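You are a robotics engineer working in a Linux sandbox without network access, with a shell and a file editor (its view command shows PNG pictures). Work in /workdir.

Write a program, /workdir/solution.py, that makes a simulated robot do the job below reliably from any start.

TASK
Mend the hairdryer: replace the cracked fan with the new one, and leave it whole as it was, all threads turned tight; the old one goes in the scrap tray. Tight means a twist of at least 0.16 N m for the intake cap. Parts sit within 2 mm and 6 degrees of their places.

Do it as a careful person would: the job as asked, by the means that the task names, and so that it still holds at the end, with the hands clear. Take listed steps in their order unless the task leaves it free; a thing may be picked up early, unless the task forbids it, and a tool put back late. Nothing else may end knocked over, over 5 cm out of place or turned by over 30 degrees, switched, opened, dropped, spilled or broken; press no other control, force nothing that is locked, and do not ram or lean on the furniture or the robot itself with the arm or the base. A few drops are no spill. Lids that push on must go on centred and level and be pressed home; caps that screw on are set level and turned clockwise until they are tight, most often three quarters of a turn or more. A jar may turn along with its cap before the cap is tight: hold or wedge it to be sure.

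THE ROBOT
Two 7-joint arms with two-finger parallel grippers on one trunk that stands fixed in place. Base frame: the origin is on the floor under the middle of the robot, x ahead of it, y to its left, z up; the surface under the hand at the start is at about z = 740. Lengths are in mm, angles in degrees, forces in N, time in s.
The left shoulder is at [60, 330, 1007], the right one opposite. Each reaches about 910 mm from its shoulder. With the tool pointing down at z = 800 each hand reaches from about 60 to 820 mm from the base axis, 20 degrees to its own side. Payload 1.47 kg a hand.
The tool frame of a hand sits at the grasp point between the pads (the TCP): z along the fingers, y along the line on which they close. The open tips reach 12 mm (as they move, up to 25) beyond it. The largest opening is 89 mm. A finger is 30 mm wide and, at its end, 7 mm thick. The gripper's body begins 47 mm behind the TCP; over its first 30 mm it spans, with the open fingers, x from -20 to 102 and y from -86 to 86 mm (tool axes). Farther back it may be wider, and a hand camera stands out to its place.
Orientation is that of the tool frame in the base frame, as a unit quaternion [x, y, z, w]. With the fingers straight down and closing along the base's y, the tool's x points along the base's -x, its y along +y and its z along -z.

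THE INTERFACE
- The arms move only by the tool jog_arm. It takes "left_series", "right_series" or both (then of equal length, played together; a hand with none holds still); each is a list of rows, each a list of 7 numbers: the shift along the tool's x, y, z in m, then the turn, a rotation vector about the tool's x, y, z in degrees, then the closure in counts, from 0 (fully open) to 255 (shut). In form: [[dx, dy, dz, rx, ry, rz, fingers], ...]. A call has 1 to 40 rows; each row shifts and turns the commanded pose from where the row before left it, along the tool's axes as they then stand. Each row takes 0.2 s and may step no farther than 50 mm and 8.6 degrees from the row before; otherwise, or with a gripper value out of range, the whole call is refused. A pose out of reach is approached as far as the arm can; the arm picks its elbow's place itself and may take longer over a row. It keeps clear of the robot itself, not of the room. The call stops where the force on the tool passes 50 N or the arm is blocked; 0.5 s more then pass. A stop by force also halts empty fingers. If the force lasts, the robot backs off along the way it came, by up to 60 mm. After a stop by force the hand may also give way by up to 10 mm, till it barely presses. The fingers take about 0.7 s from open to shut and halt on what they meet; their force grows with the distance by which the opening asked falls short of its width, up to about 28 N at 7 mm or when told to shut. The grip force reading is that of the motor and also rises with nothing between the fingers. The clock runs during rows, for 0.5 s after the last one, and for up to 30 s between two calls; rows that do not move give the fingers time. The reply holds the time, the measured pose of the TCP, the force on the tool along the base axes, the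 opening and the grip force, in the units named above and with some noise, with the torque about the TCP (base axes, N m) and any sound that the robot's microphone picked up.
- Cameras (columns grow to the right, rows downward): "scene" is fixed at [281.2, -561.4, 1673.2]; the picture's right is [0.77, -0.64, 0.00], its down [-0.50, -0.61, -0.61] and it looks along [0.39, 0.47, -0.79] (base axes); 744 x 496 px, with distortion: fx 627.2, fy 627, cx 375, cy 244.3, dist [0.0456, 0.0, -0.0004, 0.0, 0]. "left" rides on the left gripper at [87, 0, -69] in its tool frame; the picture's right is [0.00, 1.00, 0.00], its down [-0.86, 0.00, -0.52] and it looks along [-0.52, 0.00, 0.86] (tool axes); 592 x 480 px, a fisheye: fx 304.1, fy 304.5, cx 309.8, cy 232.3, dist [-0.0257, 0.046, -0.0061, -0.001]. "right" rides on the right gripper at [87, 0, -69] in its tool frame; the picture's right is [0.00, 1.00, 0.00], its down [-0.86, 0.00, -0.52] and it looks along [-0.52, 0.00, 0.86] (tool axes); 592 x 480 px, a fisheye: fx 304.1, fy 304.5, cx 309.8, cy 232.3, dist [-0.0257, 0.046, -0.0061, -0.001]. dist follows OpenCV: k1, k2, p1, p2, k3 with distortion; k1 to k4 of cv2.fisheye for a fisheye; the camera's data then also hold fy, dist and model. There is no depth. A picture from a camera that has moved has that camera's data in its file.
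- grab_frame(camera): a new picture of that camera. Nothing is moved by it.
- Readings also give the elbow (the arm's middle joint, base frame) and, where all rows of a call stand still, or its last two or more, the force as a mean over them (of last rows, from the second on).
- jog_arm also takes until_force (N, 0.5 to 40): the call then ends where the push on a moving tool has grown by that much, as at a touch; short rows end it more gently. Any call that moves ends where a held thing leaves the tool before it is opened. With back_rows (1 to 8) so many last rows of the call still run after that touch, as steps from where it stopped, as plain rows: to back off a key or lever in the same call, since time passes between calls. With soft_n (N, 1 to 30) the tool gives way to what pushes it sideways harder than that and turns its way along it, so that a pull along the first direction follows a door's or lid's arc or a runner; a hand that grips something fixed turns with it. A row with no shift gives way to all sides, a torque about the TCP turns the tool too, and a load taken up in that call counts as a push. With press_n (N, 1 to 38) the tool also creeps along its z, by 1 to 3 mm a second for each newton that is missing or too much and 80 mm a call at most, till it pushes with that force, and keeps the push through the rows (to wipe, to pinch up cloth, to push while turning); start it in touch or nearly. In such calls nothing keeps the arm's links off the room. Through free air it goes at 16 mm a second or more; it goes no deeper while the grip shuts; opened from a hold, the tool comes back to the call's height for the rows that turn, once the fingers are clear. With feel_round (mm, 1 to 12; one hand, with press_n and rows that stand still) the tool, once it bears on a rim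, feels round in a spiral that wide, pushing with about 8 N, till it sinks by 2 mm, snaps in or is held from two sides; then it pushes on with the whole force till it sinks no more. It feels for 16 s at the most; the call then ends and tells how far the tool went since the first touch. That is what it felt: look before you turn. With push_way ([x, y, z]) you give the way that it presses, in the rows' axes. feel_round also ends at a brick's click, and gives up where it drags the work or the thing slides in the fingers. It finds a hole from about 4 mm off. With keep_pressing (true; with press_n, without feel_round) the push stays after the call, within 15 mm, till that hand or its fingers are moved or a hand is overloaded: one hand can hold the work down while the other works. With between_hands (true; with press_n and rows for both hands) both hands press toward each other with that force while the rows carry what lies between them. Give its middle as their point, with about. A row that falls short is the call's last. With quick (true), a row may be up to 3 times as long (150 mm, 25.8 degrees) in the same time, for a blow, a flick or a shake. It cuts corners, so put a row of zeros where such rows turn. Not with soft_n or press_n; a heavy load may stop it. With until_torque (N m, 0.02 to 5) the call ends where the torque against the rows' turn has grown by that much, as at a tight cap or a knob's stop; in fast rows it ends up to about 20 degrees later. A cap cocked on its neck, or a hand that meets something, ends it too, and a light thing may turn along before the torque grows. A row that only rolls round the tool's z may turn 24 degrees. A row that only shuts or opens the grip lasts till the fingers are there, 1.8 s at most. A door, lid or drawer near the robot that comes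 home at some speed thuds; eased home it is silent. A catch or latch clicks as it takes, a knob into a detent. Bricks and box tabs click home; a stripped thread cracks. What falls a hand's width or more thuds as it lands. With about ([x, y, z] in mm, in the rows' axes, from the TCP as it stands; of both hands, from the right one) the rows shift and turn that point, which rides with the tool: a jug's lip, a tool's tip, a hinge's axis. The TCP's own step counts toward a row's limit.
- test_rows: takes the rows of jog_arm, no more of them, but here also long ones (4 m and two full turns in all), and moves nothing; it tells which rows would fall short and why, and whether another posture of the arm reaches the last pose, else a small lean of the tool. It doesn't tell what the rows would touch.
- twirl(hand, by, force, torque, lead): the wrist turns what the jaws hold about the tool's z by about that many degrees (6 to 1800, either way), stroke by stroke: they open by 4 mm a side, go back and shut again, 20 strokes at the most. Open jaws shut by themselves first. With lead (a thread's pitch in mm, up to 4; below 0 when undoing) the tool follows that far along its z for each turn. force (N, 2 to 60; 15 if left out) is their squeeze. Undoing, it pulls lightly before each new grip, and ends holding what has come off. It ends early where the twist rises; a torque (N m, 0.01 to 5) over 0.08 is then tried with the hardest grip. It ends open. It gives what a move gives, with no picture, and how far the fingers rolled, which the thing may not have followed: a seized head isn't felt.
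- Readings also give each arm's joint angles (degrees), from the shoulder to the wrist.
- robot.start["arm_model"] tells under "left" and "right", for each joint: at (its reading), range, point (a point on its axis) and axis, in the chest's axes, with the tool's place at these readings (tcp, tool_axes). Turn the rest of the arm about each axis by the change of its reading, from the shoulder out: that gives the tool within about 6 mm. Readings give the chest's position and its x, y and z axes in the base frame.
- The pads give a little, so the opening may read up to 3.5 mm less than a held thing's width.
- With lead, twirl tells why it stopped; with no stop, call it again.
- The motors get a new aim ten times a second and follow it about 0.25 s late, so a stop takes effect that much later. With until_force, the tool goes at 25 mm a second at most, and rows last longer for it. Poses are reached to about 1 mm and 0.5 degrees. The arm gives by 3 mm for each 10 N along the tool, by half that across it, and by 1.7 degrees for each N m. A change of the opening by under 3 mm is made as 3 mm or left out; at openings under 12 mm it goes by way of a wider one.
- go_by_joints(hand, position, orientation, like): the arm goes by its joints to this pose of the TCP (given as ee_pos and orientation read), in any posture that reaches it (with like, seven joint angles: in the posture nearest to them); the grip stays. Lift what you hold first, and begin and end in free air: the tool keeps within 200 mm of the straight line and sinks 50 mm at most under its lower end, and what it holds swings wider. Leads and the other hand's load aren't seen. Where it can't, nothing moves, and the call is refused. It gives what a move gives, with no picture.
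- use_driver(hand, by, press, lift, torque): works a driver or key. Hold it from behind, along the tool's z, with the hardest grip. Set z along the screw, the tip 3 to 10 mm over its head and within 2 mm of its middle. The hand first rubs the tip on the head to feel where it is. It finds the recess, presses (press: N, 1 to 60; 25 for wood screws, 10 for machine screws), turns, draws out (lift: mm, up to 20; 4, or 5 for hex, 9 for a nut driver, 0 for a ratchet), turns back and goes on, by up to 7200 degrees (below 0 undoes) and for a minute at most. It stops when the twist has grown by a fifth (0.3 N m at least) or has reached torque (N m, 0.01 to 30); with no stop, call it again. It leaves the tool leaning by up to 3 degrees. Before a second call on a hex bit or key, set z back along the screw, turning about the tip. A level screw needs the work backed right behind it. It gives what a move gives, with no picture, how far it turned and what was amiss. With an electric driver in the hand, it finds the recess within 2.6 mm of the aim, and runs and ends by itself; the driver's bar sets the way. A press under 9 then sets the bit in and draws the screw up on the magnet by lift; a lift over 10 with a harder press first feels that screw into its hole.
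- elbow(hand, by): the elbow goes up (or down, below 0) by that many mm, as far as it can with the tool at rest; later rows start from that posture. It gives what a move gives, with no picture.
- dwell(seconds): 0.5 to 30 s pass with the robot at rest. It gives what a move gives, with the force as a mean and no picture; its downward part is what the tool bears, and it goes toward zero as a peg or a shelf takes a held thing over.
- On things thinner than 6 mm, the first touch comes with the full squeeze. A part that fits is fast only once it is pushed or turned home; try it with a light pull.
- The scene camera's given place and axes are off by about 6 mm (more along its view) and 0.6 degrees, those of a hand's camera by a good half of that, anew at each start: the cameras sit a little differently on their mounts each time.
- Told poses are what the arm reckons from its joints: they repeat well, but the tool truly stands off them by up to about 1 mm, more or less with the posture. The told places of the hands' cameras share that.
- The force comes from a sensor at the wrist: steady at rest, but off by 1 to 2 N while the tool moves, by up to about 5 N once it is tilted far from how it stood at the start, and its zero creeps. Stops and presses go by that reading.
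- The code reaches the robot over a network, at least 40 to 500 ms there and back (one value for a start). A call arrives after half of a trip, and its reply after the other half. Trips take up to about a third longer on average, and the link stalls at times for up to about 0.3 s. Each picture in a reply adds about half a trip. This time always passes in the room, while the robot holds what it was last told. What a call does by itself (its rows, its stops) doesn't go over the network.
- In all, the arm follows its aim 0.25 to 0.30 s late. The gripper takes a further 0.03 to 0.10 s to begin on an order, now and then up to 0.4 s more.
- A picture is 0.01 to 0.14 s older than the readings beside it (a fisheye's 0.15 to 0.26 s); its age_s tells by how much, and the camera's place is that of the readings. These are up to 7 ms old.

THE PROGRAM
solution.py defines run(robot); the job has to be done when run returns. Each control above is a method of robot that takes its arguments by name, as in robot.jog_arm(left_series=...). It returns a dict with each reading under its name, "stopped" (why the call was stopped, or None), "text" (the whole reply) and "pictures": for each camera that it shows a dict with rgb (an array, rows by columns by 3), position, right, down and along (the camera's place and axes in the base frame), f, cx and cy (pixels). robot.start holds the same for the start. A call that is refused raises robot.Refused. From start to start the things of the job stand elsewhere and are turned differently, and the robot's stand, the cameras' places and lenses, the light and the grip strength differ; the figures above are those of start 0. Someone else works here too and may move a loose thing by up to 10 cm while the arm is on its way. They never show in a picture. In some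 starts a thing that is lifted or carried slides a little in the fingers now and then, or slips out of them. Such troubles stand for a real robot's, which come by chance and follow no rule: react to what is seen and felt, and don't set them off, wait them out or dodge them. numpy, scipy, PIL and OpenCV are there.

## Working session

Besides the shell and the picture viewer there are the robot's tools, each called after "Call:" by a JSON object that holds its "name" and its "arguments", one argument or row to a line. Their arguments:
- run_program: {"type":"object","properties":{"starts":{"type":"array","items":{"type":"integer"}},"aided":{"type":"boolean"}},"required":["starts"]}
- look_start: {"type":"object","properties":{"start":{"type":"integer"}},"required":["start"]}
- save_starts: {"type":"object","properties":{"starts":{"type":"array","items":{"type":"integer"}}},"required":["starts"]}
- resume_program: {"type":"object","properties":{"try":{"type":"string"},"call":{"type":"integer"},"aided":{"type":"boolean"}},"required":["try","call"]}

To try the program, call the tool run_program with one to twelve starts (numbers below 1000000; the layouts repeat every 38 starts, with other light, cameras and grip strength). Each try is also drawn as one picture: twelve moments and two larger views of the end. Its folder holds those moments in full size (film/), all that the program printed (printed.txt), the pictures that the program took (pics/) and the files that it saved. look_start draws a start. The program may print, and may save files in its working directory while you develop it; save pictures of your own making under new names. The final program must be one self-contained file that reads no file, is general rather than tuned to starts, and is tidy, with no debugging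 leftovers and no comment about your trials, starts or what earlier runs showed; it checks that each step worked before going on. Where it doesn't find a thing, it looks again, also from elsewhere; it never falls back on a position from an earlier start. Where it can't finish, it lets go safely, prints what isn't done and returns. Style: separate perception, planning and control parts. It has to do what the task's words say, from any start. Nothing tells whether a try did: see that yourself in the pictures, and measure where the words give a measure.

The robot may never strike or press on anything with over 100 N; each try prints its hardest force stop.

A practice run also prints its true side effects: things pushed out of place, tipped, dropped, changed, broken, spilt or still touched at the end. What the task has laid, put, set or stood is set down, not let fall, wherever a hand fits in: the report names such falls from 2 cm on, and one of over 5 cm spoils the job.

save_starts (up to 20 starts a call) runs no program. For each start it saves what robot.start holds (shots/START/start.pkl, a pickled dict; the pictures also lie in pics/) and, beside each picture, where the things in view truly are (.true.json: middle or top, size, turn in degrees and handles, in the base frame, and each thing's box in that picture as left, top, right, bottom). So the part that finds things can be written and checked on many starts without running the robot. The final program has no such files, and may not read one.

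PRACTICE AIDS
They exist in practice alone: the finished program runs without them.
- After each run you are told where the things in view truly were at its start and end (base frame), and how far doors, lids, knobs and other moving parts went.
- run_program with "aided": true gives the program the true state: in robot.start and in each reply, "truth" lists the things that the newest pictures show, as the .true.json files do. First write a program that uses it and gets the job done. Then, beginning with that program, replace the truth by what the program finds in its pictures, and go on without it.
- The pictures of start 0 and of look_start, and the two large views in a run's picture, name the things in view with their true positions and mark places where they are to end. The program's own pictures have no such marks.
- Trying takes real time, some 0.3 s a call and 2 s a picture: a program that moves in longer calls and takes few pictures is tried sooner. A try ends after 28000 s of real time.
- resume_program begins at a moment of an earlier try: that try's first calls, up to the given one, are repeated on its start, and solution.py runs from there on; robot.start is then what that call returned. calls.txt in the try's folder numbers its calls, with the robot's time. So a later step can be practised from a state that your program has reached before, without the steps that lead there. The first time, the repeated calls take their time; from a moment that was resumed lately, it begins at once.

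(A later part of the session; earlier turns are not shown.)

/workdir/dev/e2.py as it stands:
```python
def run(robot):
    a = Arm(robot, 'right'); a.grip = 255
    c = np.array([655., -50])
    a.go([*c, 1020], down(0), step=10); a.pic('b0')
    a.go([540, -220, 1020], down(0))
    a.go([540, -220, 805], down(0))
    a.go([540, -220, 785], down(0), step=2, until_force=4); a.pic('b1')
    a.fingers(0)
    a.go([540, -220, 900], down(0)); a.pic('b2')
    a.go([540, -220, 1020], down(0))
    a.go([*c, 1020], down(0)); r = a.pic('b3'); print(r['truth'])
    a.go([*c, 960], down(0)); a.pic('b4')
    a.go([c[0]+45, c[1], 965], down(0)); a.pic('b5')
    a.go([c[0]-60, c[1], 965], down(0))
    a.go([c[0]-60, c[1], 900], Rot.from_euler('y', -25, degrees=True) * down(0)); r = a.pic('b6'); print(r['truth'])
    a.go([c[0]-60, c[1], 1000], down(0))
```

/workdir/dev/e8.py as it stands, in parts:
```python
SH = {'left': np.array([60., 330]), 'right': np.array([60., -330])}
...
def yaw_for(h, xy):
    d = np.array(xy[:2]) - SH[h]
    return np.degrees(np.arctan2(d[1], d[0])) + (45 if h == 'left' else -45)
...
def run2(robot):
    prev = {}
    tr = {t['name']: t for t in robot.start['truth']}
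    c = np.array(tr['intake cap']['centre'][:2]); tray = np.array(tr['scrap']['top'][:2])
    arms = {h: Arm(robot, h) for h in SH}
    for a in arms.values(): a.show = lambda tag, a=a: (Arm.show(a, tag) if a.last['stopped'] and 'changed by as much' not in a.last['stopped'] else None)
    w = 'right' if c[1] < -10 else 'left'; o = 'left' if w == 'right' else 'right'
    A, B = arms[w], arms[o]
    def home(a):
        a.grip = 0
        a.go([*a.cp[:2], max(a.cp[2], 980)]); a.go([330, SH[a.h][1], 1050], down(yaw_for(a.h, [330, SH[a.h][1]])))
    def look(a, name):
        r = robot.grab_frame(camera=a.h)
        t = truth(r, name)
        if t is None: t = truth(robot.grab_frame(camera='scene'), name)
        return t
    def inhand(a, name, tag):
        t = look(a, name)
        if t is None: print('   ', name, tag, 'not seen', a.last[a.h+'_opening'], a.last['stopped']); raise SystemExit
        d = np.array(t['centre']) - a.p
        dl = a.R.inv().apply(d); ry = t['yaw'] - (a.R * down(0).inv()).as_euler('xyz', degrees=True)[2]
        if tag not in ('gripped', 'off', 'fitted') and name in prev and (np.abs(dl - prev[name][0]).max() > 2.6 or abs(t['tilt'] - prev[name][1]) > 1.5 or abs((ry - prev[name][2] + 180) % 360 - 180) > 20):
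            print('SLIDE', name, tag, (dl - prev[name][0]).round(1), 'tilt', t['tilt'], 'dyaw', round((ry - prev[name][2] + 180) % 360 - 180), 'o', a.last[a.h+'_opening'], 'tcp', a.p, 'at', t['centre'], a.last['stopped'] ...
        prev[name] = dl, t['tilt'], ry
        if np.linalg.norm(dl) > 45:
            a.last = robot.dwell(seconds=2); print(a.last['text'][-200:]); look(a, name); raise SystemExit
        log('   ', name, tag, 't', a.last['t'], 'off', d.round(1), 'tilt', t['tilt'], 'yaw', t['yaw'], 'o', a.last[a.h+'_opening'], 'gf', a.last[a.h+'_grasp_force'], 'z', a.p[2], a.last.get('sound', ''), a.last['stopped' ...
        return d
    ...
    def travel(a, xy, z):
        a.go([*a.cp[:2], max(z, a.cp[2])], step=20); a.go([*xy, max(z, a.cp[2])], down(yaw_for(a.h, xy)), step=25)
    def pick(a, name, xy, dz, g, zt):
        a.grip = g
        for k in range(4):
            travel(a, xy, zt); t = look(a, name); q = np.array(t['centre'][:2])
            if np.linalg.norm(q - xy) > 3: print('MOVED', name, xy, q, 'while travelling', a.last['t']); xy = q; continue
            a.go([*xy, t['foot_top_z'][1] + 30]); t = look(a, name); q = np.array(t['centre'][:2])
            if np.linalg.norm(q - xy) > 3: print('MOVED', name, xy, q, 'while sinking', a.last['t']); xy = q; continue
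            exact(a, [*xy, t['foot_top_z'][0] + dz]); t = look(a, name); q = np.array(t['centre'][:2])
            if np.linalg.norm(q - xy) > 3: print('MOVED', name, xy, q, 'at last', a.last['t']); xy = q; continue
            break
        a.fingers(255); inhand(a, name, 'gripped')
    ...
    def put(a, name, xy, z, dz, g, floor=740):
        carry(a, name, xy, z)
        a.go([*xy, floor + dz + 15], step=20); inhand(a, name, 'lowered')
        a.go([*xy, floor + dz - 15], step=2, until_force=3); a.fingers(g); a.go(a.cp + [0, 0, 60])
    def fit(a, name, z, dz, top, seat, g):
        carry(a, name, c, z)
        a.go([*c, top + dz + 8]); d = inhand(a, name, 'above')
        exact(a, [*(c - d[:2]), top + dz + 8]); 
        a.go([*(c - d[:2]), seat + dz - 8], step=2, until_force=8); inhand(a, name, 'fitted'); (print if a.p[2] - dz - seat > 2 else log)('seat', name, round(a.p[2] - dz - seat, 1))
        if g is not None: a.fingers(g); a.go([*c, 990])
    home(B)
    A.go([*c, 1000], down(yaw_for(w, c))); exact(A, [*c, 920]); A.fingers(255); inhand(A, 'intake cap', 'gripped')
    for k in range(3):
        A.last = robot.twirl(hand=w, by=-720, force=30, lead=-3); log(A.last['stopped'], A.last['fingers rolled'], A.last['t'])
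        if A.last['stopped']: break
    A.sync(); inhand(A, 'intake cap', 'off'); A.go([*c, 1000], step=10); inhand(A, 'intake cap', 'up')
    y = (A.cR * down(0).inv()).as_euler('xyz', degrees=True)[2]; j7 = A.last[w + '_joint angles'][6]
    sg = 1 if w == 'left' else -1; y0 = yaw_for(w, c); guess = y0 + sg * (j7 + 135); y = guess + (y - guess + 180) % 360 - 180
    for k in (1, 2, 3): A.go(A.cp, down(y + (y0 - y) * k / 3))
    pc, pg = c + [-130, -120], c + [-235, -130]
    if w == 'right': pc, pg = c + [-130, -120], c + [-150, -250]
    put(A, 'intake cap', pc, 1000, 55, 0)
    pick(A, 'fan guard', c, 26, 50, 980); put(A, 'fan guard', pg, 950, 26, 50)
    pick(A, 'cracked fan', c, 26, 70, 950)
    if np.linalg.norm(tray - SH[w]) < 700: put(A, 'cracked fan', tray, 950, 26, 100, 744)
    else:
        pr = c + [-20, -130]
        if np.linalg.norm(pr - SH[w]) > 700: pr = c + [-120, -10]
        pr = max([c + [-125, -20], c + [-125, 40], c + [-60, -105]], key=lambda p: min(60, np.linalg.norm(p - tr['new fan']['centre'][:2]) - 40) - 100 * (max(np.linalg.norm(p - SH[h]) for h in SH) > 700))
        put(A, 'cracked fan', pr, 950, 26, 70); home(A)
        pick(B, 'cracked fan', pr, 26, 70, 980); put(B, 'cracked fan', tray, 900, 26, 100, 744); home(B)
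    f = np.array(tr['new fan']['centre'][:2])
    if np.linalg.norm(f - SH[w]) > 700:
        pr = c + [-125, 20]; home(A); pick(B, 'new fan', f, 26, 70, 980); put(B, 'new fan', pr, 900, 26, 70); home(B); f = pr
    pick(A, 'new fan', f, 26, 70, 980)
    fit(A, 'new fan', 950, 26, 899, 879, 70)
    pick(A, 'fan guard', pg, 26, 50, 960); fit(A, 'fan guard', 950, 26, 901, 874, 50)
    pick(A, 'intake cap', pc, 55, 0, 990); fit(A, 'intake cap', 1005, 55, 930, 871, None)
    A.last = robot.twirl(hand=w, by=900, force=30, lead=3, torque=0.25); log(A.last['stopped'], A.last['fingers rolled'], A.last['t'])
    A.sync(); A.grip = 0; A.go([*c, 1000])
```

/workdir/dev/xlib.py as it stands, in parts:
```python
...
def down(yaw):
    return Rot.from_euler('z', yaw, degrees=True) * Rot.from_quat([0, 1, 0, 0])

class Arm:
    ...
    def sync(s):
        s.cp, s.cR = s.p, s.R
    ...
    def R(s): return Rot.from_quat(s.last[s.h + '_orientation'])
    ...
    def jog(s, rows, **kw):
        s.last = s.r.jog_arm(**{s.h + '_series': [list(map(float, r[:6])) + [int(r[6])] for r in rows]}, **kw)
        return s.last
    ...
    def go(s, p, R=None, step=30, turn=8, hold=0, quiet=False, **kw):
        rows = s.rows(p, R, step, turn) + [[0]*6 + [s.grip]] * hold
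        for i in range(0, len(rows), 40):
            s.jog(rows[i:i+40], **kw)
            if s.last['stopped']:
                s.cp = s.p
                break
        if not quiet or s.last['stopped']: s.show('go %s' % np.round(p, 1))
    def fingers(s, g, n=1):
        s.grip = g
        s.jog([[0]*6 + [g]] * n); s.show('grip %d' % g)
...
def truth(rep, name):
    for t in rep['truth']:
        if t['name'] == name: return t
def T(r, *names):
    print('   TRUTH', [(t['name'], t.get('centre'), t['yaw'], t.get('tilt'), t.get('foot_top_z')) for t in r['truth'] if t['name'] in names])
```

Call:
{"name": "run_program", "arguments": {
  "starts": [17,18,19,20,22,23,24,25,26,27,28,30],
  "aided": true
}}

```text
start 17: the program ran to its end; ended at 344 s after 157 calls; force stops 0; side effects: none; picture: runs/011_start17/film.png
truly, at the start (base frame, mm): new fan middle [663.0, 261.0, 751.0], turned 1.0 degrees; intake cap middle [605.0, 50.0, 901.0], turned -90.0 degrees; scrap top [625.0, -260.0, 744.0], turned -90.0 degrees; sediment cartridge middle [355.0, 50.0, 782.0], turned -101.0 degrees
truly, at the end (base frame, mm): intake cap middle [605.0, 50.0, 901.0], turned 99.0 degrees; cracked fan middle [624.0, -261.0, 755.0], turned -131.0 degrees; scrap top [625.0, -260.0, 744.0], turned -90.0 degrees; leaflet middle [846.0, 126.0, 873.0], turned -98.0 degrees; sediment cartridge middle [355.0, 50.0, 782.0], turned -101.0 degrees; scrap tray middle [625.0, -260.0, 754.0], turned -90.0 degrees

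start 18: the program ran to its end; ended at 323 s after 156 calls; force stops 0; side effects: none; picture: runs/011_start18/film.png
truly, at the start (base frame, mm): new fan middle [613.0, 252.0, 751.0], turned 112.0 degrees; intake cap middle [605.0, 50.0, 901.0], turned -90.0 degrees; scrap top [625.0, -260.0, 744.0], turned -90.0 degrees; sediment cartridge middle [355.0, 50.0, 782.0], turned -101.0 degrees
truly, at the end (base frame, mm): intake cap middle [605.0, 50.0, 901.0], turned 97.0 degrees; cracked fan middle [626.0, -260.0, 755.0], turned -132.0 degrees; scrap top [625.0, -260.0, 744.0], turned -90.0 degrees; leaflet middle [842.0, 6.0, 873.0], turned -96.0 degrees; sediment cartridge middle [355.0, 50.0, 782.0], turned -101.0 degrees; scrap tray middle [625.0, -260.0, 754.0], turned -90.0 degrees

start 19: the program ran to its end; ended at 387 s after 157 calls; force stops 0; side effects: none; picture: runs/011_start19/film.png
truly, at the start (base frame, mm): new fan middle [548.0, 215.0, 751.0], turned 134.0 degrees; intake cap middle [605.0, 100.0, 901.0], turned -90.0 degrees; scrap top [625.0, -210.0, 744.0], turned -90.0 degrees; sediment cartridge middle [355.0, 100.0, 782.0], turned -101.0 degrees
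truly, at the end (base frame, mm): intake cap middle [605.0, 100.0, 901.0], turned 97.0 degrees; cracked fan middle [627.0, -210.0, 755.0], turned -131.0 degrees; scrap top [625.0, -210.0, 744.0], turned -90.0 degrees; sediment cartridge middle [355.0, 100.0, 782.0], turned -101.0 degrees; leaflet middle [899.0, 19.0, 873.0], turned -90.0 degrees; scrap tray middle [625.0, -210.0, 754.0], turned -90.0 degrees

start 20: the program ran to its end; ended at 337 s after 156 calls; force stops 0; side effects: none; picture: runs/011_start20/film.png
truly, at the start (base frame, mm): new fan middle [585.0, 228.0, 751.0], turned 129.0 degrees; intake cap middle [655.0, 100.0, 901.0], turned -90.0 degrees; scrap top [675.0, -210.0, 744.0], turned -90.0 degrees; sediment cartridge middle [405.0, 100.0, 782.0], turned -101.0 degrees
truly, at the end (base frame, mm): intake cap middle [655.0, 100.0, 901.0], turned 94.0 degrees; cracked fan middle [675.0, -210.0, 755.0], turned -126.0 degrees; scrap top [675.0, -210.0, 744.0], turned -90.0 degrees; leaflet middle [883.0, 158.0, 873.0], turned -71.0 degrees; sediment cartridge middle [405.0, 100.0, 782.0], turned -101.0 degrees; scrap tray middle [675.0, -210.0, 754.0], turned -90.0 degrees

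start 22: the program ran to its end; ended at 325 s after 157 calls; force stops 0; side effects: none; picture: runs/011_start22/film.png
truly, at the start (base frame, mm): new fan middle [525.0, 246.0, 751.0], turned -178.0 degrees; intake cap middle [605.0, 50.0, 901.0], turned -90.0 degrees; scrap top [625.0, -260.0, 744.0], turned -90.0 degrees; sediment cartridge middle [355.0, 50.0, 782.0], turned -101.0 degrees
truly, at the end (base frame, mm): intake cap middle [605.0, 50.0, 901.0], turned 97.0 degrees; cracked fan middle [627.0, -260.0, 755.0], turned -131.0 degrees; scrap top [625.0, -260.0, 744.0], turned -90.0 degrees; sediment cartridge middle [355.0, 50.0, 782.0], turned -101.0 degrees; scrap tray middle [625.0, -260.0, 754.0], turned -90.0 degrees; leaflet middle [927.0, 237.0, 873.0], turned -92.0 degrees
seat new fan 19.1

start 23: the program ran to its end; ended at 359 s after 157 calls; force stops 0; side effects: none; picture: runs/011_start23/film.png
truly, at the start (base frame, mm): new fan middle [499.0, 259.0, 751.0], turned -53.0 degrees; intake cap middle [655.0, 100.0, 901.0], turned -90.0 degrees; scrap top [675.0, -210.0, 744.0], turned -90.0 degrees; sediment cartridge middle [405.0, 100.0, 782.0], turned -101.0 degrees
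truly, at the end (base frame, mm): intake cap middle [655.0, 100.0, 901.0], turned 98.0 degrees; cracked fan middle [676.0, -209.0, 755.0], turned -127.0 degrees; scrap top [675.0, -210.0, 744.0], turned -90.0 degrees; leaflet middle [920.0, 80.0, 873.0], turned -77.0 degrees; sediment cartridge middle [405.0, 100.0, 782.0], turned -101.0 degrees; scrap tray middle [675.0, -210.0, 754.0], turned -90.0 degrees
SLIDE intake cap lifted [ 3.6 -0.7 -0.4] tilt 1 dyaw 0 o 56.8 tcp [ 654.9   99.4 1000.3] at [653.0, 98.0, 980.0]

start 24: the program ran to its end; ended at 346 s after 164 calls; force stops 0; side effects: none; picture: runs/011_start24/film.png
truly, at the start (base frame, mm): new fan middle [625.0, 190.0, 751.0], turned 131.0 degrees; intake cap middle [605.0, 50.0, 901.0], turned -90.0 degrees; scrap top [625.0, -260.0, 744.0], turned -90.0 degrees; sediment cartridge middle [355.0, 50.0, 782.0], turned -101.0 degrees
truly, at the end (base frame, mm): intake cap middle [605.0, 50.0, 901.0], turned 98.0 degrees; cracked fan middle [626.0, -258.0, 755.0], turned -131.0 degrees; scrap top [625.0, -260.0, 744.0], turned -90.0 degrees; leaflet middle [864.0, 6.0, 873.0], turned -92.0 degrees; sediment cartridge middle [355.0, 50.0, 782.0], turned -101.0 degrees; scrap tray middle [625.0, -260.0, 754.0], turned -90.0 degrees
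MOVED cracked fan [480.  30.] [423. -19.] while sinking 145.4
MOVED cracked fan [423. -19.] [412. -28.] while travelling 150.1

start 25: the program ran to its end; ended at 185 s after 83 calls; force stops 0; side effects: none; picture: runs/011_start25/film.png
truly, at the start (base frame, mm): new fan middle [487.0, 159.0, 751.0], turned 54.0 degrees; intake cap middle [605.0, 50.0, 901.0], turned -90.0 degrees; scrap top [625.0, -260.0, 744.0], turned -90.0 degrees; sediment cartridge middle [355.0, 50.0, 782.0], turned -101.0 degrees
truly, at the end (base frame, mm): new fan middle [487.0, 159.0, 751.0], turned 54.0 degrees; fan guard middle [371.0, -80.0, 766.0], turned -110.0 degrees; lint screen middle [371.0, -79.0, 776.0], turned -114.0 degrees; air filter middle [371.0, -79.0, 788.0], turned -114.0 degrees; intake cap middle [476.0, -70.0, 776.0], turned 77.0 degrees; cracked fan middle [579.0, -129.0, 751.0], turned -154.0 degrees; scrap top [625.0, -260.0, 744.0], turned -90.0 degrees; scrap tray middle [625.0, -260.0, 754.0], turned -90.0 degrees; sediment cartridge middle [355.0, 50.0, 782.0], turned -101.0 degrees
go [ 625. -260.  900.] p [583.8, -177.6, 901.3] e [ -0.3   0.1 -28.2] F [0.4, -0.7, -0.2] Mz 0.0 o 0.0 gf 22.2 stopped in row 10 (right hand): the held thing left the tool; the commanded pose is now th heard=thud
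SLIDE cracked fan carried [ 27.3  41.1 136.3] tilt 0 dyaw -34 o 0.0 tcp [ 583.8 -177.6  901.3] at [579.0, -129.0, 751.0] stopped in row 10 (right hand): the held thing left the tool; the commanded pose is now the measured one
ht_joint angles: [50.9, 22.5, -39.3, 104.5, 16.3, 58.9, -146.7]
right_elbow: [180.1, -235.2, 1262.2]
chest position: [0.1, -0.1, 1006.9]
chest axes: [[1.0, 0.0, 0.0], [0.0, 1.0, 0.0], [0.0, 0.0, 1.0]]

start 26: the program ran to its end; ended at 356 s after 165 calls; force stops 0; side effects: none; picture: runs/011_start26/film.png
truly, at the start (base frame, mm): new fan middle [680.0, 147.0, 751.0], turned -62.0 degrees; intake cap middle [605.0, 50.0, 901.0], turned -90.0 degrees; scrap top [625.0, -260.0, 744.0], turned -90.0 degrees; sediment cartridge middle [355.0, 50.0, 782.0], turned -101.0 degrees
truly, at the end (base frame, mm): intake cap middle [605.0, 50.0, 901.0], turned 96.0 degrees; cracked fan middle [625.0, -260.0, 755.0], turned -138.0 degrees; scrap top [625.0, -260.0, 744.0], turned -90.0 degrees; sediment cartridge middle [355.0, 50.0, 782.0], turned -101.0 degrees; leaflet middle [893.0, 56.0, 873.0], turned -84.0 degrees; scrap tray middle [625.0, -260.0, 754.0], turned -90.0 degrees
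SLIDE fan guard lowered [-0.4  0.7  0.6] tilt 2 dyaw 6 o 46.1 tcp [369.3 -80.6 779.8] at [370.0, -81.0, 781.0] 
MOVED cracked fan [480.  30.] [512.  85.] while sinking 156.1
SLIDE new fan above [ 1.   0.1 -1. ] tilt 4 dyaw 0 o 38.1 tcp [607.2  52.1 928.6] at [607.0, 51.0, 910.0] 
seat new fan 4.2

start 27: the program ran to its end; ended at 316 s after 157 calls; force stops 0; side effects: none; picture: runs/011_start27/film.png
truly, at the start (base frame, mm): new fan middle [468.0, 205.0, 751.0], turned -62.0 degrees; intake cap middle [605.0, 0.0, 901.0], turned -90.0 degrees; scrap top [625.0, -310.0, 744.0], turned -90.0 degrees; sediment cartridge middle [355.0, 0.0, 782.0], turned -101.0 degrees
truly, at the end (base frame, mm): intake cap middle [605.0, 0.0, 901.0], turned 97.0 degrees; cracked fan middle [624.0, -311.0, 755.0], turned -133.0 degrees; scrap top [625.0, -310.0, 744.0], turned -90.0 degrees; sediment cartridge middle [355.0, 0.0, 782.0], turned -101.0 degrees; leaflet middle [907.0, 94.0, 873.0], turned -77.0 degrees; scrap tray middle [625.0, -310.0, 754.0], turned -90.0 degrees

start 28: the program ran to its end; ended at 408 s after 166 calls; force stops 0; side effects: none; picture: runs/011_start28/film.png
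truly, at the start (base frame, mm): new fan middle [683.0, 68.0, 751.0], turned 170.0 degrees; intake cap middle [605.0, -50.0, 901.0], turned -90.0 degrees; scrap top [625.0, -360.0, 744.0], turned -90.0 degrees; sediment cartridge middle [355.0, -50.0, 782.0], turned -101.0 degrees
truly, at the end (base frame, mm): new fan middle [605.0, -50.0, 890.0], turned 145.0 degrees; fan guard middle [606.0, -50.0, 900.0], turned -90.0 degrees; intake cap middle [605.0, -50.0, 901.0], turned 96.0 degrees; cracked fan middle [625.0, -360.0, 755.0], turned -121.0 degrees; scrap top [625.0, -360.0, 744.0], turned -90.0 degrees; sediment cartridge middle [355.0, -50.0, 782.0], turned -101.0 degrees; leaflet middle [902.0, -3.0, 873.0], turned -100.0 degrees; scrap tray middle [625.0, -360.0, 754.0], turned -90.0 degrees
MOVED new fan [683.  68.] [688.  66.] at last 196.9

start 30: the program ran to its end; ended at 317 s after 167 calls; force stops 0; side effects: none; picture: runs/011_start30/film.png
truly, at the start (base frame, mm): new fan middle [628.0, 138.0, 751.0], turned -177.0 degrees; intake cap middle [605.0, 0.0, 901.0], turned -90.0 degrees; scrap top [625.0, -310.0, 744.0], turned -90.0 degrees; sediment cartridge middle [355.0, 0.0, 782.0], turned -101.0 degrees
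truly, at the end (base frame, mm): intake cap middle [605.0, 0.0, 901.0], turned 91.0 degrees; cracked fan middle [627.0, -310.0, 755.0], turned -134.0 degrees; scrap top [625.0, -310.0, 744.0], turned -90.0 degrees; sediment cartridge middle [355.0, 0.0, 782.0], turned -101.0 degrees; leaflet middle [907.0, -32.0, 873.0], turned -85.0 degrees; scrap tray middle [625.0, -310.0, 754.0], turned -90.0 degrees
MOVED intake cap [ 475. -120.] [484. -63.] while sinking 224.7
MOVED intake cap [484. -63.] [487. -47.] while travelling 229.7
```

```bash
cd /workdir; ls dev runs | tr '\n' ' '; cat > /tmp/ov2.py <<'E'
import cv2,numpy as np
ims=[cv2.resize(cv2.imread(f'shots/{s}/pics/000_{"left" if s%2 else "right"}.png'),(237,192),interpolation=cv2.INTER_AREA) for s in range(35)]
cv2.imwrite('/tmp/m.png',np.vstack([np.hstack(ims[i:i+7]) for i in range(0,35,7)]))
import pickle
from scipy.spatial.transform import Rotation as Rot
for s in range(0,38,5):
    st=pickle.load(open(f'shots/{s}/start.pkl','rb'))
    for h in ('left','right'):
        p=st['pictures'][h]; R=np.array(st['arm_model'][h]['tool_axes']).T
        C=np.array([p['right'],p['down'],p['along']]).T
        print(s,h,st[h+'_ee_pos'],(R.T@(np.array(p['position'])-st[h+'_ee_pos'])).round(1),(R.T@C)[:,2].round(3),p['f'],p['cx'],p['cy'],p['dist'],p['rgb'].shape)
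E
python3 /tmp/ov2.py
```

```text
dev: e1.py e2.py e3.py e4.py e5.py e6.py e7.py e8.py mont.py xlib.py  runs: 003_start0 004_start0 005_start0 006_start0 007_start0 008_start1 008_start3 008_start4 008_start5 008_start6 008_start7 009_start1 010_start1 010_start10 010_start11 010_start12 010_start13 010_start14 010_start15 010_start16 010_start2 010_start7 010_start8 010_start9 011_start17 011_start18 011_start19 011_start20 011_start22 011_start23 011_start24 011_start25 011_start26 011_start27 011_start28 011_start30 0 left [368.3, 132.5, 1153.4] [ 86.8  -0.5 -69.7] [-0.517  0.001  0.856] 304.1 309.8 232.3 [-0.0257  0.046  -0.0061 -0.001 ] (480, 592, 3)
0 right [349.0, -177.9, 1211.3] [ 86.7   0.  -70. ] [-0.517  0.002  0.856] 304.1 309.8 232.3 [-0.0257  0.046  -0.0061 -0.001 ] (480, 592, 3)
5 left [369.6, 130.1, 1182.5] [ 87.3  -0.1 -69.6] [-0.518  0.     0.855] 304.1 309.8 232.3 [-0.0257  0.046  -0.0061 -0.001 ] (480, 592, 3)
5 right [371.8, -123.1, 1132.3] [ 86.3   0.5 -69.9] [-0.518  0.     0.855] 304.1 309.8 232.3 [-0.0257  0.046  -0.0061 -0.001 ] (480, 592, 3)
10 left [325.8, 217.8, 1175.8] [ 87.3   0.3 -69.5] [-0.519  0.001  0.855] 304.1 309.8 232.3 [-0.0257  0.046  -0.0061 -0.001 ] (480, 592, 3)
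10 right [377.8, -103.2, 1206.1] [ 86.4   0.3 -69.8] [-0.519  0.001  0.855] 304.1 309.8 232.3 [-0.0257  0.046  -0.0061 -0.001 ] (480, 592, 3)
15 left [333.8, 204.7, 1193.1] [ 86.3  -0.7 -69.9] [-0.519  0.     0.855] 304.1 309.8 232.3 [-0.0257  0.046  -0.0061 -0.001 ] (480, 592, 3)
15 right [368.3, -132.7, 1140.6] [ 87.1  -0.4 -69.5] [-0.518  0.     0.855] 304.1 309.8 232.3 [-0.0257  0.046  -0.0061 -0.001 ] (480, 592, 3)
20 left [352.8, 169.0, 1184.2] [ 87.1   0.1 -69.5] [-0.517  0.002  0.856] 304.1 309.8 232.3 [-0.0257  0.046  -0.0061 -0.001 ] (480, 592, 3)
20 right [379.5, -97.0, 1177.7] [ 86.5   0.2 -69.8] [-0.517  0.002  0.856] 304.1 309.8 232.3 [-0.0257  0.046  -0.0061 -0.001 ] (480, 592, 3)
25 left [364.7, 144.5, 1213.1] [ 86.1  -0.7 -69.4] [-0.517  0.001  0.856] 304.1 309.8 232.3 [-0.0257  0.046  -0.0061 -0.001 ] (480, 592, 3)
25 right [345.9, -182.9, 1158.4] [ 86.6  -0.4 -69.7] [-0.518  0.     0.856] 304.1 309.8 232.3 [-0.0257  0.046  -0.0061 -0.001 ] (480, 592, 3)
30 left [373.9, 118.5, 1168.8] [ 86.6  -0.5 -69.5] [-0.518  0.     0.856] 304.1 309.8 232.3 [-0.0257  0.046  -0.0061 -0.001 ] (480, 592, 3)
30 right [339.7, -195.3, 1185.5] [ 86.9   0.2 -69.7] [-0.517  0.001  0.856] 304.1 309.8 232.3 [-0.0257  0.046  -0.0061 -0.001 ] (480, 592, 3)
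35 left [354.4, 167.8, 1173.8] [ 86.4  -0.1 -69.7] [-0.518 -0.001  0.856] 304.1 309.8 232.3 [-0.0257  0.046  -0.0061 -0.001 ] (480, 592, 3)
35 right [347.2, -180.4, 1146.6] [ 86.6  -0.2 -69.8] [-0.518 -0.001  0.856] 304.1 309.8 232.3 [-0.0257  0.046  -0.0061 -0.001 ] (480, 592, 3)
```

View /tmp/m.png

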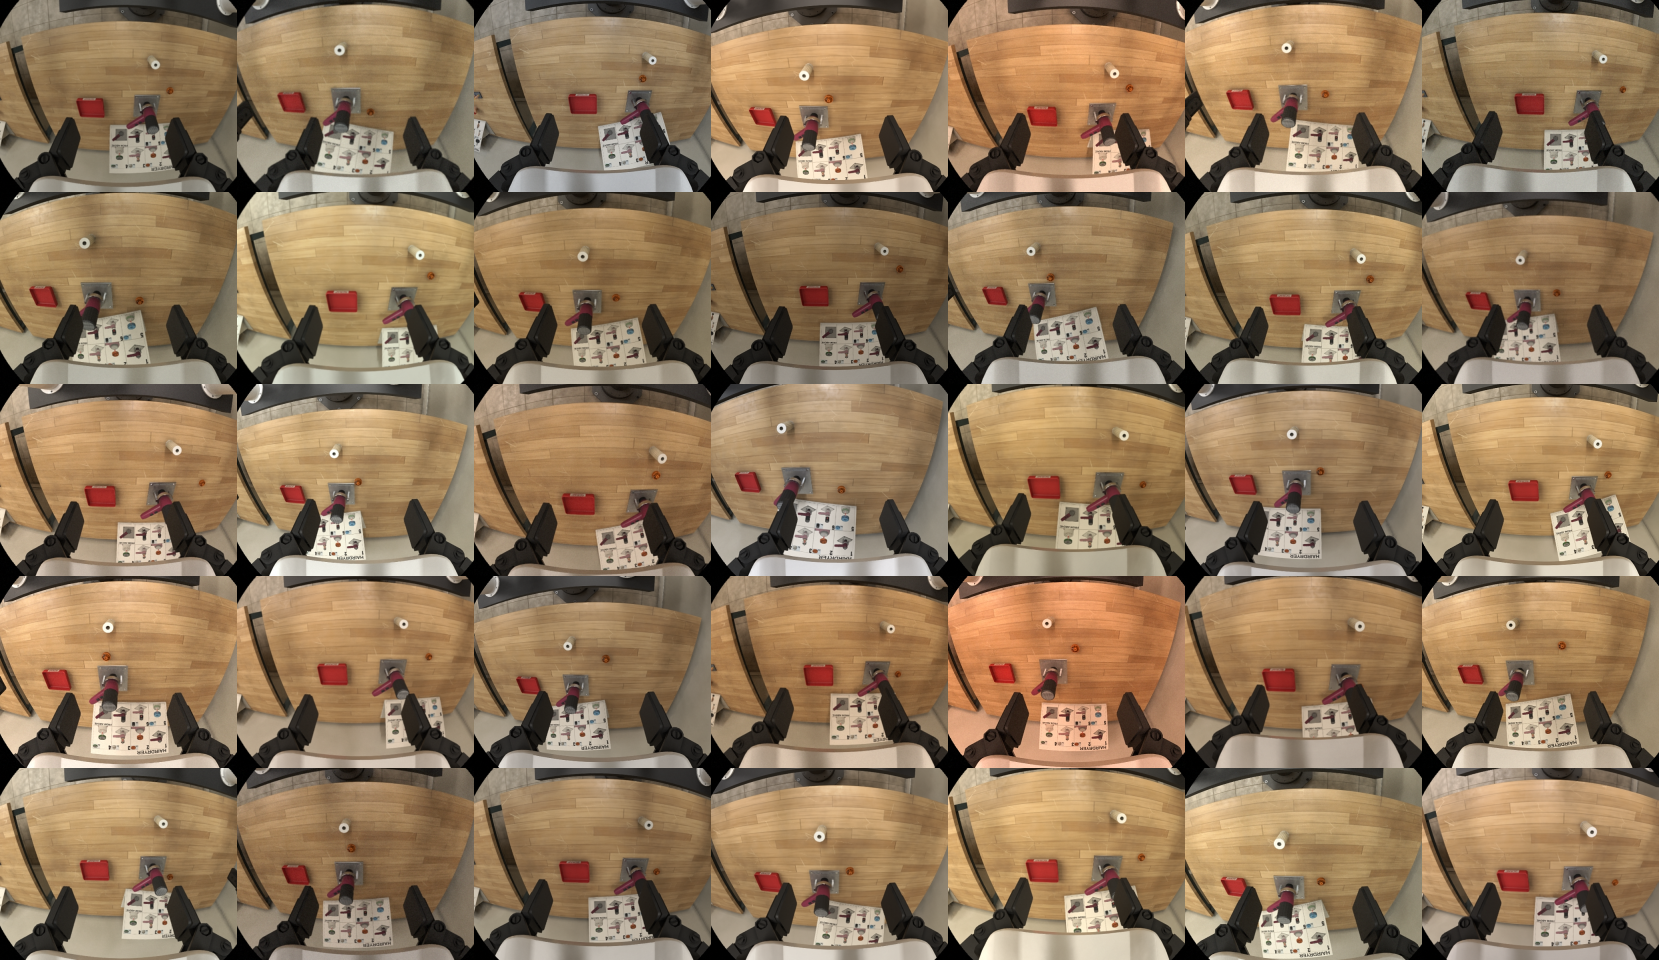

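```bash
cd /workdir; sed -n 30,40p runs/006_start0/calls.txt | tr '\n' ';'; tail -17 runs/006_start0/calls.txt | head -6| tr '\n' ';'; cd dev; cat > e9.py <<'E'
def run(robot):
    a = Arm(robot, 'right'); a.grip = 255
    show = a.show; a.show = lambda tag: None
    def exact(p, verbose=False):
        p = np.array(p, float)
        a.go(p, hold=2); errs = []
        for k in range(4):
            e = p - a.p; errs.append(e.round(1).tolist())
            if np.linalg.norm(e[:2]) < .25: break
            a.go(a.cp + e, hold=2)
        if verbose: print('exact', errs)
        a.cp = a.cp
    c = np.array([655.4, -50.0])
    for d in ([0, 0], [1, 0], [-1, 0], [0, 1], [0, -1], [1.6, 0], [-1.6, 0], [0, 1.6], [0, -1.6]):
        a.go([*a.cp[:2], 927], step=5, hold=1)
        exact([*(c + d), 926], d[1] == 0)
        p0 = a.p
        a.go(a.cp - [0, 0, 10], step=1, until_force=5, hold=0)
        print(d, 'from', p0, 'to', a.p, a.last['right_wrist_force'], bool(a.last['stopped']))
    for d in ([2, 0], [-1.5, 2]):
        a.go([*a.cp[:2], 927], step=5, hold=1)
        exact([*(c + d), 926]); a.go(a.cp - [0, 0, 10], step=1, until_force=2)
        t0 = a.last['t']
        a.jog([[0]*6 + [255]] * 3, press_n=6, feel_round=4); a.sync(); show('feel %.1f' % (a.last['t'] - t0)); T(robot.grab_frame(camera='right'), 'new fan')
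E
cat xlib.py e9.py > ../solution.py
```

```text
30 105.7 s jog_arm;31 105.9 s grab_frame;32 107.6 s jog_arm;33 108.8 s jog_arm;34 109.9 s jog_arm;35 112.1 s jog_arm;36 114.8 s jog_arm;37 114.9 s grab_frame;38 115.9 s jog_arm;39 117.7 s jog_arm;40 117.8 s grab_frame;103 213.2 s jog_arm;104 214.7 s jog_arm;105 214.9 s grab_frame;106 217.7 s jog_arm;107 217.8 s grab_frame;108 219.4 s jog_arm;
```

Call:
{"name": "resume_program", "arguments": {
  "try": "006_start0",
  "call": 105,
  "aided": true
}}

```text
start 0: the program ran to its end; ended at 336 s after 81 calls; force stops 0; side effects: hd fan is still touched; picture: runs/012_start0/film.png
truly, at the start (base frame, mm): new fan middle [567.0, 68.0, 751.0], turned 18.0 degrees; intake cap middle [655.0, -50.0, 901.0], turned -90.0 degrees; scrap top [675.0, -360.0, 744.0], turned -90.0 degrees; sediment cartridge middle [405.0, -50.0, 782.0], turned -101.0 degrees
truly, at the end (base frame, mm): new fan middle [655.0, -50.0, 890.0], turned 17.0 degrees; fan guard middle [501.0, -130.0, 766.0], turned -90.0 degrees; lint screen middle [501.0, -130.0, 776.0], turned -90.0 degrees; air filter middle [501.0, -130.0, 788.0], turned -90.0 degrees; intake cap middle [541.0, -220.0, 776.0], turned -90.0 degrees; cracked fan middle [674.0, -361.0, 755.0], turned -90.0 degrees; scrap top [675.0, -360.0, 744.0], turned -90.0 degrees; leaflet middle [911.0, -50.0, 873.0], turned -89.0 degrees; sediment cartridge middle [405.0, -50.0, 782.0], turned -101.0 degrees; scrap tray middle [675.0, -360.0, 754.0], turned -90.0 degrees
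exact [[0.0, -0.5, 0.0], [-0.2, 1.1, -0.1], [0.1, -0.3, -0.1], [0.1, -0.3, -0.1]]
[0, 0] from [655.3 -49.7 926.1] to [656.1 -50.5 919.9] [1.1, 0.2, -0.4] True
exact [[1.0, -0.2, -0.1], [-0.4, -0.3, -0.2], [0.3, 0.3, -0.2], [-0.4, -0.5, -0.1]]
[1, 0] from [656.1 -50.4 926.2] to [656.3 -50.3 915.8] [-0.1, -0.2, 0.1] False
exact [[0.8, 0.0, -0.9], [0.1, -0.8, 0.2], [0.0, 0.6, 0.3], [-0.8, -0.2, 0.2]]
[-1, 0] from [653.6 -50.  926.6] to [654.  -49.8 923.5] [-0.1, -0.4, 0.4] True
[0, 1] from [654.9 -48.6 925.9] to [655.2 -48.5 923.2] [-0.1, -0.4, -0.1] True
[0, -1] from [655.6 -51.7 925.3] to [656.3 -50.5 916.2] [2.1, 1.6, 0.5] False
exact [[0.5, 0.4, 0.2], [-0.2, -0.4, 0.1], [0.1, 0.8, -0.1], [-0.7, 0.0, 0.0]]
[1.6, 0] from [656.7 -49.2 926.1] to [656.8 -49.7 922.4] [-0.4, -0.8, 0.1] True
exact [[0.2, -0.3, -0.5], [0.2, -0.2, -0.5], [-0.6, 0.6, 0.8], [0.2, -0.2, -0.2]]
[-1.6, 0] from [653.6 -49.8 926.2] to [654.1 -49.6 923.3] [-0.4, -0.3, 0.5] True
[0, 1.6] from [655.2 -48.6 925.6] to [656.  -48.2 923.3] [-0.1, -0.3, -0.2] True
[0, -1.6] from [655.6 -51.2 925.9] to [656.4 -50.6 916.3] [1.9, 1.5, 0.5] False
feel 4.4 p [656.7, -50.4, 903.6] e [ 0.1 -0.5 -0.1] F [-0.2, -0.2, 0.0] Mz 0.01 o 36.7 gf 27.8 stopped in row 3 (right hand): it sank and bears again, or is held from two sides; the com the right tool went since the first touch=[-1.1, -0.1, -19.9]
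   TRUTH [('new fan', [655.0, -50.0, 890.0], 17.0, 0, [879.0, 901.0])]
feel 5.9 p [656.3, -50.0, 903.3] e [ 0.1 -0.6 -0.1] F [0.1, -0.2, 0.7] Mz 0.01 o 36.7 gf 27.5 stopped in row 3 (right hand): it sank and bears again, or is held from two sides; the com the right tool went since the first touch=[2.0, -1.8, -19.9]
   TRUTH [('new fan', [655.0, -50.0, 890.0], 17.0, 0, [879.0, 901.0])]
```

```bash
cd /workdir/dev; cat > e10.py <<'E'
def run(robot):
    a = Arm(robot, 'right'); a.grip = 255
    show = a.show; a.show = lambda tag: None
    a.fingers(255); a.jog([[0]*6 + [255]] * 3); out = []
    def rec():
        t = truth(robot.grab_frame(camera='right'), 'intake cap')
        print(round((a.R * down(0).inv()).as_euler('xyz', degrees=True)[2], 1), a.last['right_moment'], 'cap', t['yaw'], t['foot_top_z'][0], a.last.get('heard', ''), (a.last['stopped'] or '')[:70])
    rec()
    for k in range(3):
        a.jog([[0, 0, 0, 0, 0, -3, 255]] + [[0]*6 + [255]] * 2); rec()
    a.jog([[0, 0, 0, 0, 0, 1, 255]] * 30, until_torque=0.22); rec()
    a.jog([[0]*6 + [255]] * 3); rec()
    for k in range(14):
        a.jog([[0, 0, 0, 0, 0, 2 if k < 6 else 6, 255]] + [[0]*6 + [255]] * 2); rec()
E
cat xlib.py e10.py > ../solution.py
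```

```text
(no output)
```

Call:
{"name": "resume_program", "arguments": {
  "try": "007_start0",
  "call": 161,
  "aided": true
}}

```text
start 0: the program ran to its end; ended at 387 s after 41 calls; force stops 0; side effects: hd lid is still touched; picture: runs/013_start0/film.png
truly, at the start (base frame, mm): new fan middle [567.0, 68.0, 751.0], turned 18.0 degrees; intake cap middle [655.0, -50.0, 901.0], turned -90.0 degrees; scrap top [675.0, -360.0, 744.0], turned -90.0 degrees; sediment cartridge middle [405.0, -50.0, 782.0], turned -101.0 degrees
truly, at the end (base frame, mm): new fan middle [655.0, -50.0, 890.0], turned 17.0 degrees; fan guard middle [656.0, -50.0, 900.0], turned -90.0 degrees; lint screen middle [656.0, -50.0, 910.0], turned -90.0 degrees; air filter middle [656.0, -50.0, 922.0], turned -90.0 degrees; intake cap middle [655.0, -50.0, 901.0], turned -90.0 degrees; cracked fan middle [674.0, -361.0, 755.0], turned -90.0 degrees; scrap top [675.0, -360.0, 744.0], turned -90.0 degrees; leaflet middle [911.0, -50.0, 873.0], turned -89.0 degrees; sediment cartridge middle [405.0, -50.0, 782.0], turned -101.0 degrees; scrap tray middle [675.0, -360.0, 754.0], turned -90.0 degrees
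-179.2 [0.06, -0.01, 0.01] cap -88.0 865.0  
-176.6 [0.26, -0.13, -0.27] cap -86.0 865.0  
-173.8 [0.08, -0.01, -0.23] cap -83.0 865.0  
-170.7 [0.05, 0.01, -0.21] cap -80.0 865.0  
-171.5 [0.07, 0.01, -0.18] cap -80.0 865.0  stopped in row 3 (right hand): the torque grew by the amount asked; th
-171.4 [0.05, -0.02, -0.21] cap -80.0 865.0  
-172.5 [0.0, -0.05, 0.28] cap -81.0 865.0  
-174.5 [0.02, 0.02, 0.27] cap -83.0 865.0  
-176.6 [0.0, 0.01, 0.27] cap -85.0 865.0  
-178.7 [0.02, 0.01, 0.29] cap -87.0 865.0  
179.5 [0.01, 0.03, 0.27] cap -89.0 865.0  
177.7 [0.01, 0.04, 0.5] cap -90.0 865.0  
171.4 [0.03, 0.0, 0.26] cap -90.0 865.0  
166.3 [0.16, -0.1, 0.83] cap -90.0 865.0  
159.9 [0.03, 0.04, 0.58] cap -90.0 865.0  
153.8 [0.04, 0.02, 0.45] cap -90.0 865.0  
147.6 [-0.02, -0.04, 0.5] cap -90.0 865.0  
142.3 [0.11, -0.05, 0.81] cap -90.0 865.0  
136.1 [0.0, 0.06, 0.61] cap -90.0 865.0  
129.3 [0.08, -0.08, 0.38] cap -90.0 865.0
```

```bash
cd /workdir/dev; python3 - <<'E'
s=open('e8.py').read()
s=s.replace("""    def look(a, name):
        r = robot.grab_frame(camera=a.h)
""","""    data = []
    def look(a, name, tag='look'):
        a.jog([[0]*6 + [a.grip]] * 2)
        r = robot.grab_frame(camera=a.h)
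        h = a.h
        data.append(dict(hand=h, name=name, tag=tag, pic=r['pictures'][h], truth=r['truth'], p=a.p, q=a.last[h+'_orientation'], opening=a.last[h+'_opening'], joints=a.last[h+'_joint angles']))
        pickle.dump(data[-1], open('v%03d.pkl' % len(data), 'wb'))
        if name is None: return
""")
s=s.replace("""        t = look(a, name)
        if t is None: print""","""        t = look(a, name, tag)
        if t is None: print""")
s=s.replace("""    home(B)
""","""    def turn_to(a, p, y0, y1):
        p0 = a.cp.copy(); n = int(abs(y1 - y0) // 100) + 1
        for k in range(1, n + 1): a.go(p0 + (np.array(p) - p0) * k / n, down(y0 + (y1 - y0) * k / n))
    home(A); home(B)
    for a in (B, A):
        s = 1 if a.h == 'left' else -1; y0 = yaw_for(a.h, a.cp)
        for x, y, z, roll in ((420, 250, 1000, 35), (570, 250, 1000, 35), (560, 110, 1000, 125), (490, 190, 1050, 215), (470, 110, 1000, 305)):
            p = [x, s * y, z]; y1 = yaw_for(a.h, p) + s * (roll - 45)
            turn_to(a, p, y0, y1); y0 = y1; look(a, None, 'survey')
        turn_to(a, [330, s * 330, 1050], y0, yaw_for(a.h, [330, s * 330]))
""")
s=s.replace("A.go([*c, 1000], down(yaw_for(w, c))); exact","A.go([*c, 1000], down(yaw_for(w, c))); look(A, 'intake cap'); A.go([*c, 970]); look(A, 'intake cap'); exact")
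s=s.replace("a.go([*xy, t['foot_top_z'][1] + 30])","a.go([*xy, t['foot_top_z'][1] + 35])")
s=s.replace("a.fingers(g); a.go(a.cp + [0, 0, 60])","a.fingers(g); a.go(a.cp + [0, 0, 60]); look(a, name, 'put')")
s=s.replace("    if np.linalg.norm(tray - SH[w]) < 700:","    A.go([*c, 950]); look(A, None, 'motor')\n    if np.linalg.norm(tray - SH[w]) < 700:")
s=s.replace("    f = np.array(tr['new fan']['centre'][:2])\n","    f = np.array(tr['new fan']['centre'][:2])\n    A.grip = 0; travel(A, c, 980); A.go([*c, 935]); look(A, None, 'bare')\n")
s=s.replace("a.fingers(g); a.go([*c, 990])","a.fingers(g); a.go([*c, top + 55]); look(a, name, 'put'); a.go([*c, 990])")
s=s.replace("until_force=8); inhand","until_force=4)\n        if a.p[2] - dz - seat > 4: a.jog([[0]*6 + [255]] * 3, press_n=6, feel_round=4); a.cp = a.p\n        inhand")
s=s.replace("A.sync(); A.grip = 0; A.go([*c, 1000])","A.sync(); A.grip = 0; A.go([*c, 975]); look(A, 'intake cap', 'put')")
s=s.replace("for a in arms.values(): a.show = lambda tag, a=a: (Arm.show(a, tag) if a.last['stopped'] and 'changed by as much' not in a.last['stopped'] else None)","for a in arms.values(): a.show = lambda tag, a=a: (Arm.show(a, tag) if a.last['stopped'] and 'changed by as much' not in a.last['stopped'] and 'sank' not in a.last['stopped'] else None)")
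s=s.replace(", a.last['stopped'] or '')\n        prev",")\n        prev")
open('e11.py','w').write(s)
E
cat xlib.py e11.py > ../solution.py
```

```text
(no output)
```

Call:
{"name": "run_program", "arguments": {
  "starts": [0,4,10,17,25,7,33],
  "aided": true
}}

```text
start 0: the program ran to its end; ended at 408 s after 242 calls; force stops 0; side effects: none; picture: runs/014_start0/film.png
truly, at the start (base frame, mm): new fan middle [567.0, 68.0, 751.0], turned 18.0 degrees; intake cap middle [655.0, -50.0, 901.0], turned -90.0 degrees; scrap top [675.0, -360.0, 744.0], turned -90.0 degrees; sediment cartridge middle [405.0, -50.0, 782.0], turned -101.0 degrees
truly, at the end (base frame, mm): new fan middle [655.0, -50.0, 890.0], turned 5.0 degrees; intake cap middle [655.0, -50.0, 901.0], turned -83.0 degrees; cracked fan middle [673.0, -360.0, 755.0], turned -118.0 degrees; scrap top [675.0, -360.0, 744.0], turned -90.0 degrees; leaflet middle [911.0, -50.0, 873.0], turned -89.0 degrees; sediment cartridge middle [405.0, -50.0, 782.0], turned -101.0 degrees; scrap tray middle [675.0, -360.0, 754.0], turned -90.0 degrees
go [ 330.  330. 1050.] p [377.7, 267.6, 1044.5] e [ 1.000e-01 -2.000e-01  1.075e+02] F [-0.2, 0.2, -0.3] Mz 0.0 o 88.8 gf 0.0 stopped in row 4 (left hand): the arm was blocked; the commanded pose is now the measured  the left upper arm leant on something, up to 47 N= stops so far=1

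start 4: the program ran to its end; ended at 410 s after 244 calls; force stops 0; side effects: none; picture: runs/014_start4/film.png
truly, at the start (base frame, mm): new fan middle [506.0, 72.0, 751.0], turned -85.0 degrees; intake cap middle [655.0, -50.0, 901.0], turned -90.0 degrees; scrap top [675.0, -360.0, 744.0], turned -90.0 degrees; sediment cartridge middle [405.0, -50.0, 782.0], turned -101.0 degrees
truly, at the end (base frame, mm): new fan middle [655.0, -50.0, 890.0], turned -101.0 degrees; intake cap middle [655.0, -50.0, 901.0], turned 98.0 degrees; cracked fan middle [676.0, -359.0, 755.0], turned -118.0 degrees; scrap top [675.0, -360.0, 744.0], turned -90.0 degrees; sediment cartridge middle [405.0, -50.0, 782.0], turned -101.0 degrees; leaflet middle [904.0, 118.0, 873.0], turned -96.0 degrees; scrap tray middle [675.0, -360.0, 754.0], turned -90.0 degrees
go [ 330.  330. 1050.] p [370.8, 267.0, 1035.6] e [-1.000e-01  1.000e-01  1.113e+02] F [0.0, 0.0, 0.0] Mz 0.0 o 88.7 gf 0.0 stopped in row 3 (left hand): the arm was blocked (upper arm on something outside); the co the left upper arm leant on something, up to 19 N= stops so far=1

start 10: the program ran to its end; ended at 550 s after 273 calls; force stops 0; side effects: none; picture: runs/014_start10/film.png
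truly, at the start (base frame, mm): new fan middle [512.0, 239.0, 751.0], turned -170.0 degrees; intake cap middle [655.0, 100.0, 901.0], turned -90.0 degrees; scrap top [675.0, -210.0, 744.0], turned -90.0 degrees; sediment cartridge middle [405.0, 100.0, 782.0], turned -101.0 degrees
truly, at the end (base frame, mm): intake cap middle [655.0, 100.0, 901.0], turned 97.0 degrees; cracked fan middle [677.0, -209.0, 755.0], turned -126.0 degrees; scrap top [675.0, -210.0, 744.0], turned -90.0 degrees; sediment cartridge middle [405.0, 100.0, 782.0], turned -101.0 degrees; leaflet middle [998.0, 12.0, 873.0], turned -91.0 degrees; scrap tray middle [675.0, -210.0, 754.0], turned -90.0 degrees

start 17: the program ran to its end; ended at 472 s after 275 calls; force stops 0; side effects: none; picture: runs/014_start17/film.png
truly, at the start (base frame, mm): new fan middle [663.0, 261.0, 751.0], turned 1.0 degrees; intake cap middle [605.0, 50.0, 901.0], turned -90.0 degrees; scrap top [625.0, -260.0, 744.0], turned -90.0 degrees; sediment cartridge middle [355.0, 50.0, 782.0], turned -101.0 degrees
truly, at the end (base frame, mm): intake cap middle [605.0, 50.0, 901.0], turned 99.0 degrees; cracked fan middle [623.0, -261.0, 755.0], turned -132.0 degrees; scrap top [625.0, -260.0, 744.0], turned -90.0 degrees; leaflet middle [846.0, 126.0, 873.0], turned -98.0 degrees; sediment cartridge middle [355.0, 50.0, 782.0], turned -101.0 degrees; scrap tray middle [625.0, -260.0, 754.0], turned -90.0 degrees

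start 25: the program ran to its end; ended at 506 s after 277 calls; force stops 0; side effects: none; picture: runs/014_start25/film.png
truly, at the start (base frame, mm): new fan middle [487.0, 159.0, 751.0], turned 54.0 degrees; intake cap middle [605.0, 50.0, 901.0], turned -90.0 degrees; scrap top [625.0, -260.0, 744.0], turned -90.0 degrees; sediment cartridge middle [355.0, 50.0, 782.0], turned -101.0 degrees
truly, at the end (base frame, mm): intake cap middle [605.0, 50.0, 901.0], turned 101.0 degrees; cracked fan middle [625.0, -261.0, 755.0], turned -132.0 degrees; scrap top [625.0, -260.0, 744.0], turned -90.0 degrees; sediment cartridge middle [355.0, 50.0, 782.0], turned -101.0 degrees; scrap tray middle [625.0, -260.0, 754.0], turned -90.0 degrees; leaflet middle [956.0, 158.0, 873.0], turned -92.0 degrees

start 7: the program ran to its end; ended at 517 s after 278 calls; force stops 0; side effects: none; picture: runs/014_start7/film.png
truly, at the start (base frame, mm): new fan middle [642.0, 198.0, 751.0], turned 118.0 degrees; intake cap middle [605.0, 0.0, 901.0], turned -90.0 degrees; scrap top [625.0, -310.0, 744.0], turned -90.0 degrees; sediment cartridge middle [355.0, 0.0, 782.0], turned -101.0 degrees
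truly, at the end (base frame, mm): intake cap middle [605.0, 0.0, 901.0], turned 99.0 degrees; cracked fan middle [624.0, -309.0, 755.0], turned -134.0 degrees; scrap top [625.0, -310.0, 744.0], turned -90.0 degrees; leaflet middle [856.0, 33.0, 873.0], turned -74.0 degrees; sediment cartridge middle [355.0, 0.0, 782.0], turned -101.0 degrees; scrap tray middle [625.0, -310.0, 754.0], turned -90.0 degrees
go [ 330.  330. 1050.] p [342.0, 323.0, 1057.6] e [ 0.3  0.  50.4] F [-0.2, -0.3, 0.1] Mz 0.0 o 88.8 gf 0.0 stopped in row 10 (left hand): the arm was blocked (upper arm on something outside); the c the left upper arm leant on something, up to 30 N= stops so far=1
SLIDE cracked fan lifted [-0.5 -0.  -3.2] tilt 0 dyaw -1 o 36.7 tcp [ 6.044e+02 -5.000e-01  9.504e+02] at [605.0, 0.0, 938.0]

start 33: the program ran to its end; ended at 597 s after 277 calls; force stops 0; side effects: none; picture: runs/014_start33/film.png
truly, at the start (base frame, mm): new fan middle [622.0, 248.0, 751.0], turned 108.0 degrees; intake cap middle [655.0, 100.0, 901.0], turned -90.0 degrees; scrap top [675.0, -210.0, 744.0], turned -90.0 degrees; sediment cartridge middle [405.0, 100.0, 782.0], turned -101.0 degrees
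truly, at the end (base frame, mm): intake cap middle [655.0, 100.0, 901.0], turned 98.0 degrees; cracked fan middle [673.0, -210.0, 755.0], turned -127.0 degrees; scrap top [675.0, -210.0, 744.0], turned -90.0 degrees; leaflet middle [916.0, 93.0, 873.0], turned -70.0 degrees; sediment cartridge middle [405.0, 100.0, 782.0], turned -101.0 degrees; scrap tray middle [675.0, -210.0, 754.0], turned -90.0 degrees
```

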